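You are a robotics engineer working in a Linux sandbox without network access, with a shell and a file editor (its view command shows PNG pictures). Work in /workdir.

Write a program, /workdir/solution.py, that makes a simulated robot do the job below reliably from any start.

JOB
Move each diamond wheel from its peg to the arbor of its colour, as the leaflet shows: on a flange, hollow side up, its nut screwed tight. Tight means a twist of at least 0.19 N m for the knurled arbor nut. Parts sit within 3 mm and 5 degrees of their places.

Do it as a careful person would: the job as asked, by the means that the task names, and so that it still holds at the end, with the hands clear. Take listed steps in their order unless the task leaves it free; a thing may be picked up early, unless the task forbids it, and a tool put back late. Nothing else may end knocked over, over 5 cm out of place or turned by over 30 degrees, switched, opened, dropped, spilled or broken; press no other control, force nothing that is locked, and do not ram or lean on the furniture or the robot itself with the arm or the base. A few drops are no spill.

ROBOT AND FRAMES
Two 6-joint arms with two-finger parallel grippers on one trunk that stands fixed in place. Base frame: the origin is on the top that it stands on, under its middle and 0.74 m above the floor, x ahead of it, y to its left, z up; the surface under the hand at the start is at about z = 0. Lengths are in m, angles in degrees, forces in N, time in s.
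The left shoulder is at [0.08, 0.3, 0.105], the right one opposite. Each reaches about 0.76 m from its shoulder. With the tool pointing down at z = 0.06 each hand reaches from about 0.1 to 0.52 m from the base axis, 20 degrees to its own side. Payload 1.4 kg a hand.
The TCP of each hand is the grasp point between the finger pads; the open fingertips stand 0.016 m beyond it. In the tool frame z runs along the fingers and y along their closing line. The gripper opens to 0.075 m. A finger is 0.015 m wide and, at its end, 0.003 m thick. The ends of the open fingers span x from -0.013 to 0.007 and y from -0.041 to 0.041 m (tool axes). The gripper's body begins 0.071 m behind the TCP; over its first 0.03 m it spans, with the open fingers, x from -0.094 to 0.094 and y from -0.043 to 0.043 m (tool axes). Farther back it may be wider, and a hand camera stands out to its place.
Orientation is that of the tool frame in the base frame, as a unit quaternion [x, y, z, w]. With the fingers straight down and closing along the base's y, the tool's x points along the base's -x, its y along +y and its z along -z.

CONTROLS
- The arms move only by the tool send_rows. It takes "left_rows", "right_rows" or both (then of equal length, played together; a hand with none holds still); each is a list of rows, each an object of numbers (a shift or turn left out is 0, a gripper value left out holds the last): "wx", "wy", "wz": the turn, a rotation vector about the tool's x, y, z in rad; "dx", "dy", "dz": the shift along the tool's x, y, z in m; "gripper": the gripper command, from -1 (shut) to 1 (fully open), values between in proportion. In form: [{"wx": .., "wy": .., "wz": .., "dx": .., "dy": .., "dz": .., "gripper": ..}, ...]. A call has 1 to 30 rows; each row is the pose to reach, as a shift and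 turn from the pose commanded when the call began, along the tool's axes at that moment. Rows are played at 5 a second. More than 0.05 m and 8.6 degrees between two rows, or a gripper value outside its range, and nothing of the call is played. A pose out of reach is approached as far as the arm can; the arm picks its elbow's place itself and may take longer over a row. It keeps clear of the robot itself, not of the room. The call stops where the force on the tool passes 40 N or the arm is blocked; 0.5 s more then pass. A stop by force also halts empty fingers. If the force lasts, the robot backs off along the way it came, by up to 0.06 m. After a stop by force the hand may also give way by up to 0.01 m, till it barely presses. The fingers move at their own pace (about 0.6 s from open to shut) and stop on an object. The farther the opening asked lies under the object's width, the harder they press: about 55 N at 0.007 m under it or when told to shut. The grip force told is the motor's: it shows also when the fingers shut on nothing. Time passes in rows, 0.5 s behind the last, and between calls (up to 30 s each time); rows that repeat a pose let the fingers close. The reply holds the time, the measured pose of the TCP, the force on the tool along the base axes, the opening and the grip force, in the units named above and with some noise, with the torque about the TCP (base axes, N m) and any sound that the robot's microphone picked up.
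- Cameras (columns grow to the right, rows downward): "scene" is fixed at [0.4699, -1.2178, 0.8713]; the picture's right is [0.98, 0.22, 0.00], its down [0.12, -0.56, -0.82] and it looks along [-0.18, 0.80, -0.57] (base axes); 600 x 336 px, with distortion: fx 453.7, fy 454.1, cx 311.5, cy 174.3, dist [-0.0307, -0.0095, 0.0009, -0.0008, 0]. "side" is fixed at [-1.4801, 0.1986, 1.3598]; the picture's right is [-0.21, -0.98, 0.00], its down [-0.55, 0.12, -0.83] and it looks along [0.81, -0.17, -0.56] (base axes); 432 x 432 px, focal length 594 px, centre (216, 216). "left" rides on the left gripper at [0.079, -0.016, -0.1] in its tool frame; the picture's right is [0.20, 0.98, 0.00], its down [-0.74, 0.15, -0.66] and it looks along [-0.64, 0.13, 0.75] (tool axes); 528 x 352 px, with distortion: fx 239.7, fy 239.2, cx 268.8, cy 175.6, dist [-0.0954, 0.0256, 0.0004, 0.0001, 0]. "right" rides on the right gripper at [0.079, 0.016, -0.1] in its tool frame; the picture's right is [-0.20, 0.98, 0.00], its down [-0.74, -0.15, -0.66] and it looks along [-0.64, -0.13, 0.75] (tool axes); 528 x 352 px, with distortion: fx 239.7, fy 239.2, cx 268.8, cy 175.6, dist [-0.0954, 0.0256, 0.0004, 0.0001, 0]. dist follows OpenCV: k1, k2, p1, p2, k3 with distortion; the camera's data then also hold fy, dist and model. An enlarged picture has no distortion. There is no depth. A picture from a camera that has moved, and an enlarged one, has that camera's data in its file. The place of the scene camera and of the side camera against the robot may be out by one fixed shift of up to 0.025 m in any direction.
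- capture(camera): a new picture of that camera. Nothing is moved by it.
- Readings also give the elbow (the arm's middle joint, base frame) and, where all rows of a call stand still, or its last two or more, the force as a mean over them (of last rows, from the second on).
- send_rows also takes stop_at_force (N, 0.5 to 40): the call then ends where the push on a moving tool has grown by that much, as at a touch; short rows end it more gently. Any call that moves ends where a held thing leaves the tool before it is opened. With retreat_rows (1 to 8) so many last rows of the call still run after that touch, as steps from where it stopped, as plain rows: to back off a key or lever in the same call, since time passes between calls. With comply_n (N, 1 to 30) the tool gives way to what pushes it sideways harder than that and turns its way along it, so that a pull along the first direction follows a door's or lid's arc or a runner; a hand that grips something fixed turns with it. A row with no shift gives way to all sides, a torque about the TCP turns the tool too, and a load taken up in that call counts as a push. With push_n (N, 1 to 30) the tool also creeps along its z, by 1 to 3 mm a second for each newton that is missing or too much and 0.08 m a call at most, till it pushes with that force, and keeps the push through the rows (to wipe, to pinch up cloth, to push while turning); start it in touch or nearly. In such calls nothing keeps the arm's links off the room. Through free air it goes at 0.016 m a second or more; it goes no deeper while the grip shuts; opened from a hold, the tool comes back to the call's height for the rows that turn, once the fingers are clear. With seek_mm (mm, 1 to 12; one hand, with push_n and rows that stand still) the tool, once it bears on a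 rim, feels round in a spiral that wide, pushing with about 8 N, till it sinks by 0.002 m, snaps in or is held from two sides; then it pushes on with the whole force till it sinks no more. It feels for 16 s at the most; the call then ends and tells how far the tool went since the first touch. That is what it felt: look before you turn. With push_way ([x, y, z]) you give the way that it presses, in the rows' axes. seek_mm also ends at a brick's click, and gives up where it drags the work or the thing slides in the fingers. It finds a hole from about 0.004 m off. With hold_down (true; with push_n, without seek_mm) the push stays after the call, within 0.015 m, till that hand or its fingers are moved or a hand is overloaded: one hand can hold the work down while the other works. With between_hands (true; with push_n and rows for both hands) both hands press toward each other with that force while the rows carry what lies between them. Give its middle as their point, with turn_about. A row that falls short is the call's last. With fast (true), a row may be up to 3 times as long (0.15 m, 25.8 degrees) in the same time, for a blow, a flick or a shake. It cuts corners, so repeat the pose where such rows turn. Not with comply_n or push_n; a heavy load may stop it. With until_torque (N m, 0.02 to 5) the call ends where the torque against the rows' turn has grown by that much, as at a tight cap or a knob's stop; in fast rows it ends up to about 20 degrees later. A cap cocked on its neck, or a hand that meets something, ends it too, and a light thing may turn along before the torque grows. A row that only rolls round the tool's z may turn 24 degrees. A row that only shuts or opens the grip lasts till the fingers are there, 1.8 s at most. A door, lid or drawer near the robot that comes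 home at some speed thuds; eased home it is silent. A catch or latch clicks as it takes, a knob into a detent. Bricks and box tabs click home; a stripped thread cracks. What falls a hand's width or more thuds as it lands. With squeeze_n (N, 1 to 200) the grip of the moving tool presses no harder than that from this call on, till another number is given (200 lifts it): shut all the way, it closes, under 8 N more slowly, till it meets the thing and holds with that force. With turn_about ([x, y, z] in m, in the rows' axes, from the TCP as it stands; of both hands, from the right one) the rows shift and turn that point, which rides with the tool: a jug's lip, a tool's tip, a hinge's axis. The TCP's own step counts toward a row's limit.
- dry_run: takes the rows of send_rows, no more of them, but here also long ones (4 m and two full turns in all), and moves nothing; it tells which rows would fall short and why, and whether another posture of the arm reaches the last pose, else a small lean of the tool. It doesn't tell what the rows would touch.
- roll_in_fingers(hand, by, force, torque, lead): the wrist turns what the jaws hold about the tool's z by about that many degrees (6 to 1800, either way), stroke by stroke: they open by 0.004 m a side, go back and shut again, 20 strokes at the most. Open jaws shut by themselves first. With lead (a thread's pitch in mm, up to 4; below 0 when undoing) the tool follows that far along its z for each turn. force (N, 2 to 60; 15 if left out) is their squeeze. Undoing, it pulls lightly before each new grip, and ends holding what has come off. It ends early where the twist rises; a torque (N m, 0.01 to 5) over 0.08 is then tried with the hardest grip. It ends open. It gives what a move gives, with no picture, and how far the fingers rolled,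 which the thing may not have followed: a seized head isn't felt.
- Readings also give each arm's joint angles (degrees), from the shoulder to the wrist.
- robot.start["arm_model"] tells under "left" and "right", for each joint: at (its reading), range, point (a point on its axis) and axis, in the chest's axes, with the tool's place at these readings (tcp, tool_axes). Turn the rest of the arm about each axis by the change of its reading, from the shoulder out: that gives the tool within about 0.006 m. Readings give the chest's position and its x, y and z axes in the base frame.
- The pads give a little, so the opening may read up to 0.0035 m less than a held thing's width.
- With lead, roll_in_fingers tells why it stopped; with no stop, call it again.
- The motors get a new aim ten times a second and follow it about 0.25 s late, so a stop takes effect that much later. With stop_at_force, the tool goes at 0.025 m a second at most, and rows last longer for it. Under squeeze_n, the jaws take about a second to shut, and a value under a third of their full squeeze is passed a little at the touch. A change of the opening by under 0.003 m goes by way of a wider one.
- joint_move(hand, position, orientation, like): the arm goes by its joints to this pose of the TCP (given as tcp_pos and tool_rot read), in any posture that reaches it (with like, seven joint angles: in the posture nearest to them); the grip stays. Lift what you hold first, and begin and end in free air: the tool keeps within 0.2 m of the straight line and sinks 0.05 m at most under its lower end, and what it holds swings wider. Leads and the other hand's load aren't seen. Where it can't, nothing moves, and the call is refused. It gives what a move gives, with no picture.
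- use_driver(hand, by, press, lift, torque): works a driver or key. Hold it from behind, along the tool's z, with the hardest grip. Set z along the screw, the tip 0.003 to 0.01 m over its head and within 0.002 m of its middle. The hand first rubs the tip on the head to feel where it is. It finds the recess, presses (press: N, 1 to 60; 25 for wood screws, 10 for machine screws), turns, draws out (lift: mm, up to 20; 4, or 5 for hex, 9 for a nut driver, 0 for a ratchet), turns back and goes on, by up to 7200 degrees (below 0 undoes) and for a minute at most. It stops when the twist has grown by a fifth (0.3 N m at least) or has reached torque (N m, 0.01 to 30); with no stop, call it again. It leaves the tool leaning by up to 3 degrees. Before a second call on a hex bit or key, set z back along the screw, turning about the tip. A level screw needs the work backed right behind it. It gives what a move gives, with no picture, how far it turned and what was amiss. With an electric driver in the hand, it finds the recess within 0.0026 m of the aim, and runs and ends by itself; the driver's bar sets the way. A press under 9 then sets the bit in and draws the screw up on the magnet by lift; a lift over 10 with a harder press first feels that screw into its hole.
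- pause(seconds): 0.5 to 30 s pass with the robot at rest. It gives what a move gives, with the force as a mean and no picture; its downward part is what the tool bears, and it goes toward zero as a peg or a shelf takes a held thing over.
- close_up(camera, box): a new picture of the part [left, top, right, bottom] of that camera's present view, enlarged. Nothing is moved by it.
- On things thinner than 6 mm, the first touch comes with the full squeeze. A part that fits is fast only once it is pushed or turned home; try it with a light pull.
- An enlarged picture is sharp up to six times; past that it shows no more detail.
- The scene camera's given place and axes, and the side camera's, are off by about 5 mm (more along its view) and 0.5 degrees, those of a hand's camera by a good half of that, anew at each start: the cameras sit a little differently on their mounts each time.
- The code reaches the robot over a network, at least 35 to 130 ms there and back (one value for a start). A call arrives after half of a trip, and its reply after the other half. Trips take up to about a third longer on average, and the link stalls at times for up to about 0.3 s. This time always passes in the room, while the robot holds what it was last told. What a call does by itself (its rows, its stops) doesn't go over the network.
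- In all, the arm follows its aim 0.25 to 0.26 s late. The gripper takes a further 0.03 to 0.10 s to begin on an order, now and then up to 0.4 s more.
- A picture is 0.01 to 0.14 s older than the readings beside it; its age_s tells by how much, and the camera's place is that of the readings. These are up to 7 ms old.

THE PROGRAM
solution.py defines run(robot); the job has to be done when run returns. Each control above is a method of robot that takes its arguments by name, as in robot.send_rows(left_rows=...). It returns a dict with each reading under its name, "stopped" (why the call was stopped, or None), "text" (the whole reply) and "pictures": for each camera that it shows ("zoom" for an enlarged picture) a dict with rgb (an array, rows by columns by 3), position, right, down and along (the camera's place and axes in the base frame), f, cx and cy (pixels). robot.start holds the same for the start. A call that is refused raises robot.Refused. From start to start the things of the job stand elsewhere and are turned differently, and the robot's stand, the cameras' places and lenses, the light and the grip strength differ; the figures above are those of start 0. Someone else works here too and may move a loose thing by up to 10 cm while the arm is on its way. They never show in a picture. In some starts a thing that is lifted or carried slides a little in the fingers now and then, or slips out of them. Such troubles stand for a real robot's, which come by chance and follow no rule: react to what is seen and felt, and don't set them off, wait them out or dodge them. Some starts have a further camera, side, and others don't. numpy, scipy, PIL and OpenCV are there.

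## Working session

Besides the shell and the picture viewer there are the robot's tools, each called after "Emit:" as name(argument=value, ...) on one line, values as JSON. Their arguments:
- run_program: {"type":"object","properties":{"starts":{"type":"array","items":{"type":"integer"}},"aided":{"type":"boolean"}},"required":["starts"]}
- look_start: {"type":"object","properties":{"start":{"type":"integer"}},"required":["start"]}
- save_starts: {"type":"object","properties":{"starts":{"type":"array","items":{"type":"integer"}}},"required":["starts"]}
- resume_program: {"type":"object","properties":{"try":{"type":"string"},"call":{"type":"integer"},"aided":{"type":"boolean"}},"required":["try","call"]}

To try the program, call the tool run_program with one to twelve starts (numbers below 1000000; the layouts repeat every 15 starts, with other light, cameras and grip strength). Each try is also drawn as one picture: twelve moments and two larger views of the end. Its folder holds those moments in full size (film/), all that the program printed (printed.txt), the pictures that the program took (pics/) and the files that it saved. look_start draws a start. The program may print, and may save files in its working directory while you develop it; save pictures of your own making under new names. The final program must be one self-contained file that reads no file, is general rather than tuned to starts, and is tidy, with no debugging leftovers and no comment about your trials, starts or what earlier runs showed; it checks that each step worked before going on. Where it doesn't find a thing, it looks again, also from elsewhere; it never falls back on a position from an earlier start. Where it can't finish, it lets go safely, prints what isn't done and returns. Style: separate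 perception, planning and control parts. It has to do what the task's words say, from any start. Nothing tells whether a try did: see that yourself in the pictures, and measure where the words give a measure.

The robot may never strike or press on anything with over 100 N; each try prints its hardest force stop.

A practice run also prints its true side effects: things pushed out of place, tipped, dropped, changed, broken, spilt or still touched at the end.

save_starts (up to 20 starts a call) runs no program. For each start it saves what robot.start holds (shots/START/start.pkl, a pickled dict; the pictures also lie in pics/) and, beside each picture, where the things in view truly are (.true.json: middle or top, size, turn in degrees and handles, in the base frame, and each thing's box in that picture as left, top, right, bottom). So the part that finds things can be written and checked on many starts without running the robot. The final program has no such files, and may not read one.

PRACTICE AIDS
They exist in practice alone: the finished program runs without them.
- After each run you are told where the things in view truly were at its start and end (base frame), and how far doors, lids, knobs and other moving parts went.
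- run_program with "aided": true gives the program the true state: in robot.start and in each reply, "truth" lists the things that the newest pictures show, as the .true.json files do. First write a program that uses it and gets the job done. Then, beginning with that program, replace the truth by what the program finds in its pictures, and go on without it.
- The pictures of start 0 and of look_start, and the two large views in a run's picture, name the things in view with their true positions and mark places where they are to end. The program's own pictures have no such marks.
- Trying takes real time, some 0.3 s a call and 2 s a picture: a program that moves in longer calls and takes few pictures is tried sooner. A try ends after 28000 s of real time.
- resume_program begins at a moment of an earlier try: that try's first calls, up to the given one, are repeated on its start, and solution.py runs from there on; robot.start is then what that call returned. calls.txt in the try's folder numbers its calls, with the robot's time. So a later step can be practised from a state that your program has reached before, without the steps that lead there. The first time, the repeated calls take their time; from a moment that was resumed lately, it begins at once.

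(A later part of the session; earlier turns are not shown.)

View /workdir/v/a.png

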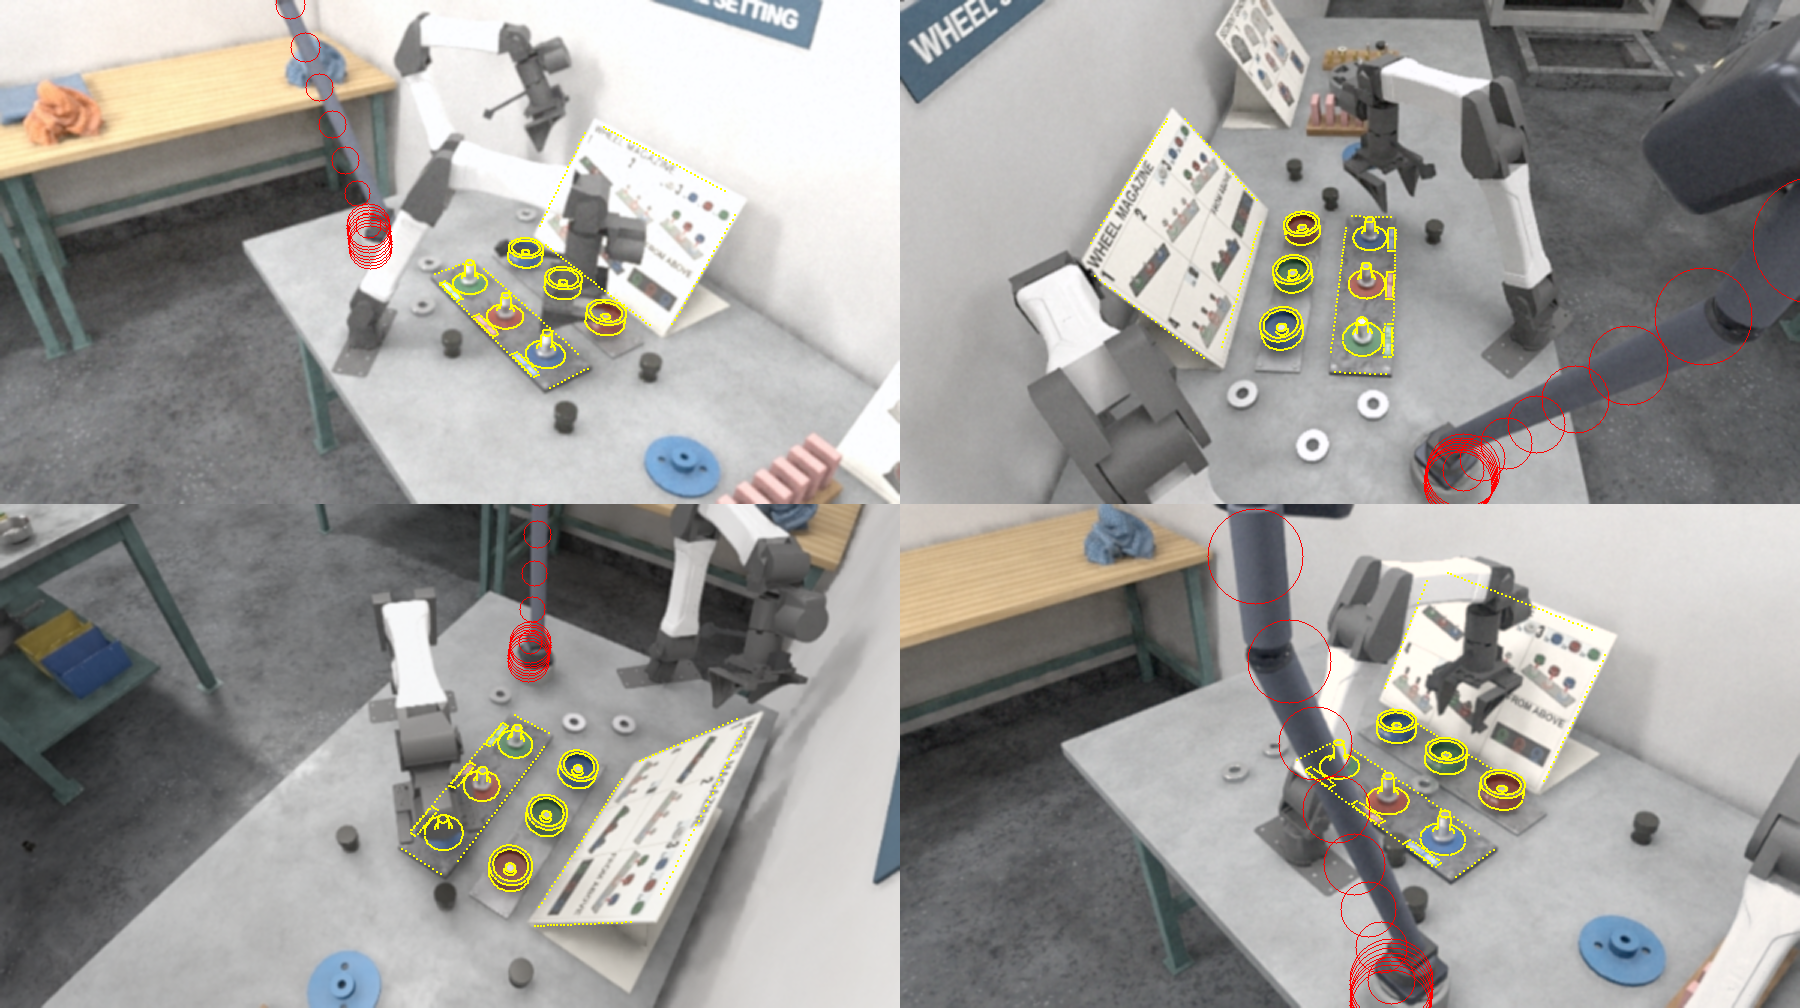

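```bash
cd /workdir; ls; ls dev src runs; cat build.sh; cat src/10_geometry.py src/20_shapes.py
```

```text
build.sh
dev
kin0.py
mont.py
pics
runs
shots
solution.py
src
start0
t.py
v
dev:
R.pkl
V.pkl
V1.pkl
Z.pkl
__pycache__
base.py
cal0.py
cal1.py
fit0.py
fit1.py
lib.py
ortho.py
show.py
truth.py

runs:
002_start13
003_start13
004_start13
005_start10
005_start13
006_start13
007_start13

src:
10_geometry.py
20_shapes.py
30_pictures.py
35_search.py
50_room.py
#!/bin/sh
cd /workdir; cat src/*.py > dev/lib.py
"""Mount three diamond wheels on their arbors: flanges first, then wheels, then nuts.

Everything is reckoned in the frame of the arbor plate: its origin lies on the bench
under the middle arbor, x runs along the row of arbors and y towards the feed pegs.
Lengths are in metres and angles in radians; a pose is a 4 x 4 matrix.
"""
import heapq
import itertools
from collections import namedtuple

import cv2
import numpy as np
from scipy.spatial.transform import Rotation

MM = 1e-3
DEG = np.pi / 180
UP = np.array([0.0, 0.0, 1.0])


class Setback(Exception):
    """A step did not work; the state has to be looked at again."""


# --------------------------------------------------------------------------- geometry

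def pose(turn=(0, 0, 0), at=(0, 0, 0)):
    """Poses from rotation vectors and positions, broadcast against each other."""
    turn, at = np.broadcast_arrays(np.asarray(turn, float), np.asarray(at, float))
    out = np.zeros(at.shape[:-1] + (4, 4))
    matrices = Rotation.from_rotvec(np.array(turn).reshape(-1, 3)).as_matrix()
    out[..., :3, :3] = matrices.reshape(at.shape[:-1] + (3, 3))
    out[..., :3, 3] = at
    out[..., 3, 3] = 1
    return out


def hinge(axis, angle, at=(0, 0, 0)):
    """Poses turned about one coordinate axis (0, 1 or 2)."""
    out = np.tile(np.eye(4), np.shape(angle) + (1, 1))
    i, j = (axis + 1) % 3, (axis + 2) % 3
    out[..., i, i] = out[..., j, j] = np.cos(angle)
    out[..., j, i] = np.sin(angle)
    out[..., i, j] = -out[..., j, i]
    out[..., :3, 3] = at
    return out


def shift(x=0.0, y=0.0, z=0.0):
    return hinge(2, 0.0, (x, y, z))


inverse = np.linalg.inv


def carry(frame, points):
    """Points of a frame, given in the frame's parent."""
    return np.asarray(points) @ frame[:3, :3].T + frame[:3, 3]


def local(frame, points):
    return (np.asarray(points) - frame[:3, 3]) @ frame[:3, :3]


def nudge(frame, step):
    """Turn a frame about its own origin by step[:3] and shift it by step[3:]."""
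    step = np.asarray(step)
    out = pose(step[..., :3]) @ frame
    out[..., :3, 3] = frame[..., :3, 3] + step[..., 3:]
    return out


def gap(a, b):
    """The step that nudges a into b."""
    turn = b[..., :3, :3] @ np.swapaxes(a[..., :3, :3], -1, -2)
    vector = Rotation.from_matrix(turn.reshape(-1, 3, 3)).as_rotvec().reshape(turn.shape[:-1])
    return np.concatenate([vector, b[..., :3, 3] - a[..., :3, 3]], -1)


def length(vectors):
    return np.linalg.norm(vectors, axis=-1)


def unit(vectors):
    return vectors / (length(vectors)[..., None] + 1e-12)


def lean(frame):
    """The angle between a frame's z axis and the vertical."""
    return np.arccos(np.clip(frame[..., 2, 2], -1, 1))


def circle(count):
    angle = np.linspace(0, 2 * np.pi, count, endpoint=False)
    return np.stack([np.cos(angle), np.sin(angle), 0 * angle], -1)


def spread(turn, move):
    """A pose covariance from standard deviations, one for all axes or one for each."""
    return np.diag(np.r_[np.broadcast_to(turn, 3), np.broadcast_to(move, 3)] ** 2 + 1e-14)


# ----------------------------------------------------------------- perception: shapes

COLOURS = ("red", "green", "blue")
GREY, OWN = 3, -1                    # picture channel of an edge: brightness, or the thing's colour
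NEAR, FAR, BOTH = 1, -1, 0           # the half of a circle, as the camera sees it
MORE, LESS, EITHER = 1, -1, 0        # the channel inside an edge against outside


def edge_rows(points, tangents, outwards, channel, sense):
    """Edge samples, one a row: point, tangent, outward direction, channel, sense."""
    columns = np.broadcast_arrays(points, tangents, outwards)
    return np.c_[np.hstack(columns), np.tile([channel, sense], (len(points), 1))]


def line_rows(a, b, outward, channel, sense, count):
    a, b = np.asarray(a, float), np.asarray(b, float)
    along = np.linspace(0.1, 0.9, count)[:, None]
    return edge_rows(a + along * (b - a), unit(b - a), outward, channel, sense)


def turned_rows(frame, rows):
    """Edge rows of a frame, given in the frame's parent."""
    vectors = (rows[:, :9].reshape(-1, 3) @ frame[:3, :3].T).reshape(-1, 9)
    return np.c_[vectors[:, :3] + frame[:3, 3], vectors[:, 3:], rows[:, 9:]]


class Shape:
    """A solid turned about z, with the edges that it shows. Given in millimetres.

    tubes: (inner radius, outer radius, bottom, top) make up the solid;
    rings: (radius, height, half, channel, sense) are circular edges;
    walls: (radius, bottom, top, channel, sense) show as two outlines each;
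    lines: ready edge rows of straight edges.
    """

    def __init__(self, tubes=(), rings=(), walls=(), lines=()):
        self.tubes = np.reshape(tubes, (-1, 4)) * MM
        self.rings, self.walls, self.lines = rings, walls, list(lines)
        self.radius = self.tubes[:, 1].max(initial=0)
        self.height = self.tubes[:, 3].max(initial=0)

    def edges(self, eye):
        rows = list(self.lines)
        for radius, z, half, channel, sense in self.rings:
            out = circle(int(24 + 1.2 * radius))
            out = out[half * (out @ eye - radius * MM) >= 0]
            rows.append(edge_rows((out * radius + UP * z) * MM, np.cross(UP, out), out, channel, sense))
        for radius, bottom, top, channel, sense in self.walls:
            if length(eye[:2]) > 1.5 * radius * MM:
                for side in (1, -1):
                    angle = np.arctan2(eye[1], eye[0]) + side * np.arccos(radius * MM / length(eye[:2]))
                    out = np.array([np.cos(angle), np.sin(angle), 0])
                    ends = [(out * radius + UP * z) * MM for z in (bottom, top)]
                    rows.append(line_rows(*ends, out, channel, sense, int(2 + (top - bottom) / 4)))
        return np.vstack(rows)

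    def hides(self, points, eye, grow=-0.6 * MM):
        """Which points lie behind the solid, grown by that much."""
        hidden = np.zeros(len(points), bool)
        ray = eye - points
        rise = np.where(abs(ray[:, 2]) < 1e-9, 1e-9, ray[:, 2])
        closest = -(points[:, :2] * ray[:, :2]).sum(1) / ((ray[:, :2] ** 2).sum(1) + 1e-12)
        for inner, outer, bottom, top in self.tubes:
            ends = [np.clip((z - points[:, 2]) / rise, 0, 1) for z in (bottom - grow, top + grow)]
            first, last = np.minimum(*ends), np.maximum(*ends)
            radii = [length(points[:, :2] + ray[:, :2] * t[:, None])
                     for t in (first, last, np.clip(closest, first, last))]
            through_wall = (np.maximum(radii[0], radii[1]) > inner - grow) | (inner == 0)
            hidden |= (last > first) & (radii[2] < outer + grow) & through_wall
        return hidden

    def distance(self, points):
        radius, z = length(points[..., :2]), points[..., 2]
        best = np.full(radius.shape, np.inf)
        for inner, outer, bottom, top in self.tubes:
            across = np.maximum(radius - outer, inner - radius) if inner else radius - outer
            best = np.minimum(best, corner_distance(np.stack([across, np.maximum(z - top, bottom - z)], -1)))
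        return best


def corner_distance(beyond):
    """Signed distance from a solid, given how far a point lies beyond its faces."""
    return length(np.maximum(beyond, 0)) + np.minimum(beyond.max(-1), 0)


def rectangle_rows(x, y, z, channel, sense, spacing):
    corners = np.array([(x[0], y[0], z), (x[1], y[0], z), (x[1], y[1], z), (x[0], y[1], z)]) * MM
    return [line_rows(a, b, np.cross(unit(b - a), UP), channel, sense, 2 + int(length(b - a) / MM / spacing))
            for a, b in zip(corners, np.roll(corners, -1, 0))]


PITCH = 130 * MM                     # between neighbouring arbors, and pegs
PEG_ROW = 145 * MM
ARBOR_COLOURS = (1, 0, 2)            # along x, as the leaflet shows
SHOULDER_TOP, STUD_TOP = 28 * MM, 67 * MM
PEG_SEAT, PEG_TOP = 24 * MM, 40 * MM
WHEEL_FLOOR, WHEEL_WALL = 8 * MM, 34 * MM

ARBOR = Shape(
    tubes=[(0, 36, 12, 15), (0, 17, 15, 28), (0, 10, 28, 66)],
    rings=[(36, 15, FAR, OWN, MORE), (36, 12.5, NEAR, OWN, MORE), (16.8, 27.7, FAR, OWN, LESS),
           (8.4, 66.9, BOTH, GREY, EITHER)],
    walls=[(9.9, 30, 64, GREY, EITHER)],
    lines=rectangle_rows((-35, 35), (-53.4, -38.8), 12, OWN, MORE, 6))
PEG = Shape(
    tubes=[(0, 20, 8, 24), (0, 9, 24, 39.5)],
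    rings=[(8.2, 40, BOTH, GREY, EITHER)])
PLATES = Shape(lines=rectangle_rows((-200, 200), (-55, 55), 11.5, GREY, EITHER, 12))
FLANGE = Shape(
    tubes=[(11, 25, 0, 14)],
    rings=[(24.8, 13.8, FAR, GREY, EITHER), (24.5, 14, NEAR, GREY, EITHER), (11.2, 13.8, NEAR, GREY, EITHER),
           (11.3, 13.8, FAR, GREY, EITHER), (25, 0.3, NEAR, GREY, EITHER), (11, 0.3, FAR, GREY, EITHER)],
    walls=[(25, 1, 13, GREY, EITHER)])
WHEEL = Shape(
    tubes=[(11, 37.5, 0, 8), (30.5, 37.5, 8, 28)],
    rings=[(37.3, 27.8, FAR, GREY, EITHER), (37.3, 26, NEAR, OWN, LESS), (37.3, 0.2, NEAR, OWN, MORE),
           (30.5, 28, NEAR, OWN, MORE), (30.5, 26, FAR, OWN, MORE), (11, 8, NEAR, OWN, LESS)],
    walls=[(37.3, 1, 25, OWN, MORE)])
NUT = Shape(
    tubes=[(0, 16, 0, 3), (0, 13, 3, 26), (0, 19, 26, 44)],
    rings=[(18.7, 43.7, FAR, GREY, EITHER), (18.2, 44, NEAR, GREY, MORE), (18.8, 26.3, NEAR, GREY, LESS),
           (16, 0.3, NEAR, GREY, LESS), (16, 2.7, FAR, GREY, LESS)],
    walls=[(18.9, 27, 43, GREY, LESS), (13, 4, 25, GREY, LESS)])
LEAFLET_SIZE = np.array([210, 96.5, 265]) * MM        # half width, half depth, height
LEAFLET_FACE = hinge(0, 62 * DEG, (0, -96.5 * MM, 2.5 * MM))
LEAFLET = Shape(lines=[turned_rows(LEAFLET_FACE, rows)
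                       for rows in rectangle_rows((-210, 210), (0, 297), 0, GREY, MORE, 12)])


def finger_shape(opening):
    """The outlines of both fingertips in the tool's frame."""
    tip, tip_outer, knee = (6.2, 0, 15.3), (6.2, 2.8, 15.3), (8.5, 6.3, -14.3)
    heel, spine = (-5.2, 0, 14.8), (-21, -0.4, -6)
    outline = [(tip, tip_outer, (1, 0, 1), 10), (tip_outer, knee, (0, 1, 0), 14),
               (tip, heel, (0, -1, 0), 6), (heel, spine, (0, -1, 0), 10)]
    rows = []
    for side, (a, b, out, count) in itertools.product((1, -1), outline):
        mirror, offset = np.array([1, side, 1]), np.array([0, side * opening / 2, 0])
        rows.append(line_rows(mirror * a * MM + offset, mirror * b * MM + offset, mirror * out, GREY, LESS, count))
    return Shape(lines=rows)


def gripper_hulls(opening):
    """Convex pieces that cover what the hand camera sees of its own gripper."""
    def slab(front, back, thickness, z):
        return list(itertools.product((front, back), (-1, thickness), [z]))
    knee = slab(9.5, -29, 7.5, -14)
    pieces = [slab(7, -6, 4, 16.5) + knee, knee + slab(10, -70, 28, -66)]
    body = np.array(list(itertools.product((-94, -14), (-64, 64), (-110, -62))))
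    return [np.array(piece) * (1, side, 1) * MM + (0, side * opening / 2, 0)
            for piece in pieces for side in (1, -1)] + [body * MM]


class Body:
    """A thing in the room: where it is believed to be and how surely (None: fixed)."""

    def __init__(self, kind, shape, frame, colour=None, cov=None):
        self.kind, self.shape, self.pose, self.colour, self.cov = kind, shape, frame, colour, cov
        self.held = False
        self.seat = None             # the peg or arbor that it is on

    @property
    def at(self):
        return self.pose[:3, 3]

    @property
    def middle(self):
        return carry(self.pose, UP * self.shape.height / 2)

    def __str__(self):
        return self.kind if self.colour is None else f"{COLOURS[self.colour]} {self.kind}"
```

```bash
cd /workdir; cat src/30_pictures.py
```

```text
# --------------------------------------------------------------- perception: pictures

class View:
    """One picture as four channels (red, green and blue excess, brightness) with its lens."""

    def __init__(self, picture, balance=None):
        rgb = cv2.GaussianBlur(np.asarray(picture["rgb"], np.float32), (0, 0), 0.7)
        if balance is None:
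            some = rgb[::4, ::4].reshape(-1, 3) + 1
            balance = np.median(some / some.mean(1, keepdims=True), 0)
        rgb = rgb / balance
        grey = rgb.mean(2, keepdims=True)
        self.balance, self.rgb = balance, rgb
        self.channels = np.dstack([1.5 * (rgb - grey), grey]).astype(np.float32)
        self.size = np.array(rgb.shape[1::-1])
        self.focal = np.array([picture["f"], picture.get("fy", picture["f"])])
        self.centre = np.array([picture["cx"], picture["cy"]]) - 0.5
        self.distortion = picture.get("dist")
        self.blocked = np.zeros(rgb.shape[:2], np.uint8)

    def project(self, points):
        """Pixels of points in the camera's frame."""
        flat = np.clip(points[..., :2] / np.maximum(points[..., 2:], 1e-6), -3, 3)
        if self.distortion is not None:
            k1, k2, p1, p2, k3 = self.distortion
            x, y = flat[..., 0], flat[..., 1]
            r2 = np.minimum(x * x + y * y, 2.2)
            gain = 1 + r2 * (k1 + r2 * (k2 + r2 * k3))
            flat = np.stack([x * gain + 2 * p1 * x * y + p2 * (r2 + 2 * x * x),
                             y * gain + 2 * p2 * x * y + p1 * (r2 + 2 * y * y)], -1)
        return flat * self.focal + self.centre

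    def block(self, points):
        """Mark the outline of a convex piece, in the camera's frame, as of no use."""
        if points[:, 2].min() > 0.005:
            cv2.fillConvexPoly(self.blocked, cv2.convexHull(self.project(points).round().astype(np.int32)), 1)

    def shows(self, points, border=4):
        pixels = self.project(points)
        inside = ((pixels >= border) & (pixels <= self.size - 1 - border)).all(-1) & (points[..., 2] > 0.02)
        index = np.clip(pixels.round().astype(int), 0, self.size - 1)
        return inside & (self.blocked[index[..., 1], index[..., 0]] == 0)

    def painted(self):
        """For each pixel and colour, how surely it is paint of that colour (0 to 1)."""
        others = np.maximum(np.roll(self.rgb, 1, 2), np.roll(self.rgb, 2, 2))
        purity = (self.rgb - others) / (self.rgb + 20)
        return np.clip((purity - (0.14, 0.05, 0.09)) / 0.08, 0, 1).astype(np.float32)


def sample(image, pixels):
    """Bilinear values of an image at an array of pixels; zero outside."""
    flat = pixels.reshape(-1, 2).astype(np.float32)
    grid = np.resize(flat, (len(flat) // 1024 + 1, 1024, 2))
    values = cv2.remap(image, grid, None, cv2.INTER_LINEAR)
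    return values.reshape((-1,) + image.shape[2:])[:len(flat)].reshape(pixels.shape[:-1] + image.shape[2:])


Marks = namedtuple("Marks", "owner point normal offset strength pixel")
Fit = namedtuple("Fit", "camera camera_cov poses covs support count evidence")
Evidence = namedtuple("Evidence", "camera information pull")


def visible_edges(eye, bodies, poses, wanted):
    """Edge rows of the wanted bodies that nothing known hides, and each row's body."""
    rows, owners = [np.zeros((0, 11))], []
    for i in wanted:
        edges = turned_rows(poses[i], bodies[i].shape.edges(local(poses[i], eye)))
        edges[edges[:, 9] == OWN, 9] = bodies[i].colour
        rows.append(edges)
        owners += [i] * len(edges)
    rows, owners = np.vstack(rows), np.array(owners, int)
    for i, (body, frame) in enumerate(zip(bodies, poses)):
        grow = np.where(owners == i, -0.6 * MM, 2 * MM) if body.held else -0.6 * MM
        seen = ~body.shape.hides(local(frame, rows[:, :3]), local(frame, eye), grow)
        rows, owners = rows[seen], owners[seen]
    return rows, owners


def find_marks(views, camera, rows, owners, reach, least_pixels=2.0):
    """For each edge sample, the nearest strong edge across it, in the sharpest view of it."""
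    points = rows[:, :3]
    normals = unit(np.cross(points - camera[:3, 3], rows[:, 3:6]))
    normals *= np.where((normals * rows[:, 6:9]).sum(1) < 0, -1, 1)[:, None]
    seen, across = local(camera, points), normals @ camera[:3, :3]
    offset, strength, pixel = np.zeros((3, len(rows)))
    steps = np.linspace(-1, 1, 25)
    for view in views[::-1]:
        pick = np.flatnonzero((pixel == 0) & view.shows(seen, 6))
        if not len(pick):
            continue
        middle = view.project(seen[pick])
        way = (view.project(seen[pick] + across[pick] * MM) - middle) / MM
        pixel[pick] = 1 / length(way)
        window = np.maximum(reach, least_pixels * pixel[pick])[:, None]
        half = np.maximum(window / 12, 0.9 * pixel[pick, None])
        each, channel, sense = np.arange(len(pick)), rows[pick, 9].astype(int), rows[pick, 10:]
        places = [middle[:, None] + (window * steps + s * half)[..., None] * way[:, None] for s in (-1, 1)]
        inner, outer = (sample(view.channels, np.clip(p, 2, view.size - 3))[each, :, channel] for p in places)
        rise = np.where(sense == EITHER, abs(inner - outer), (inner - outer) * sense)
        peaks = (rise[:, 1:-1] >= rise[:, :-2]) & (rise[:, 1:-1] > rise[:, 2:])
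        best = np.argmax(peaks * rise[:, 1:-1] * np.exp(-1.2 * steps[1:-1] ** 2), 1)
        before, top, after = (rise[each, best + k] for k in range(3))
        finer = np.clip(0.5 * (before - after) / np.minimum(before - 2 * top + after, -1e-6), -1, 1)
        offset[pick] = window[:, 0] * (steps[best + 1] + finer / 12)
        strength[pick] = peaks[each, best] * np.maximum(top, 0) ** 2 / (top ** 2 + 4.0 ** 2)
    used = pixel > 0
    return Marks(*(a[used] for a in (owners, points, normals, offset, strength, pixel)))


def fit_scene(views, camera, camera_cov, bodies, reach, only=None):
    """Move the camera and the loose bodies until their edges lie on those of the pictures.

    Both keep to their priors. Held bodies ride with the camera. The evidence is what the
    edges alone say about the camera; support is each body's share of edges that were met.
    """
    wanted = [i for i, body in enumerate(bodies) if only is None or body in only]
    free = [i for i in wanted if bodies[i].cov is not None]
    size = 6 + 6 * len(free)
    prior, moved = np.zeros((size, size)), np.zeros(size)
    for k, cov in enumerate([camera_cov] + [bodies[i].cov for i in free]):
        prior[6 * k:6 * k + 6, 6 * k:6 * k + 6] = inverse(cov)
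    first_camera, poses = camera, [body.pose for body in bodies]
    rounds = 3 + int(np.log(max(reach / MM, 1)) / np.log(1.45))
    for window in np.maximum(reach / 1.45 ** np.arange(rounds), MM):
        marks = find_marks(views, camera, *visible_edges(camera[:3, 3], bodies, poses, wanted), window)
        slope = np.zeros((len(marks.owner), size))
        standing = ~np.array([body.held for body in bodies])[marks.owner]
        slope[standing, :6] = -np.c_[np.cross(marks.point - camera[:3, 3], marks.normal), marks.normal][standing]
        for k, i in enumerate(free, 1):
            own = marks.owner == i
            lever = marks.point[own] - poses[i][:3, 3]
            slope[own, 6 * k:6 * k + 6] = np.c_[np.cross(lever, marks.normal[own]), marks.normal[own]]
        noise = np.hypot(0.8 * marks.pixel, 0.3 * MM + 0.2 * window)
        scale = np.maximum(window / 3.5, 0.5 * marks.pixel)
        step = np.zeros(size)
        for slack in (3, 1.5, 1, 1):
            weight = marks.strength / noise ** 2 / (1 + ((marks.offset - slope @ step) / (slack * scale)) ** 2)
            information = slope.T * weight @ slope
            step = np.linalg.solve(information + prior, slope.T @ (weight * marks.offset) - prior @ moved)
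        moved += step
        camera = nudge(first_camera, moved[:6])
        poses = [body.pose for body in bodies]
        for k, i in enumerate(free, 1):
            poses[i] = nudge(poses[i], moved[6 * k:6 * k + 6])
        poses = [camera @ inverse(first_camera) @ p if body.held else p for body, p in zip(bodies, poses)]
    cov = inverse(information + prior)
    covs = {bodies[i]: cov[6 * k:6 * k + 6, 6 * k:6 * k + 6] for k, i in enumerate(free, 1)}
    evidence = Evidence(camera, inverse(cov[:6, :6]) - prior[:6, :6], prior[:6, :6] @ moved[:6])
    marks = find_marks(views, camera, *visible_edges(camera[:3, 3], bodies, poses, wanted), 3 * MM, 3.5)
    met = marks.strength * (abs(marks.offset) < np.maximum(0.8 * MM, 0.9 * marks.pixel))
    count = np.bincount(marks.owner, minlength=len(bodies))
    support = np.bincount(marks.owner, met, len(bodies)) / np.maximum(count, 1)
    return Fit(camera, cov[:6, :6], dict(zip(bodies, poses)), covs,
               dict(zip(bodies, support)), dict(zip(bodies, count)), evidence)
```

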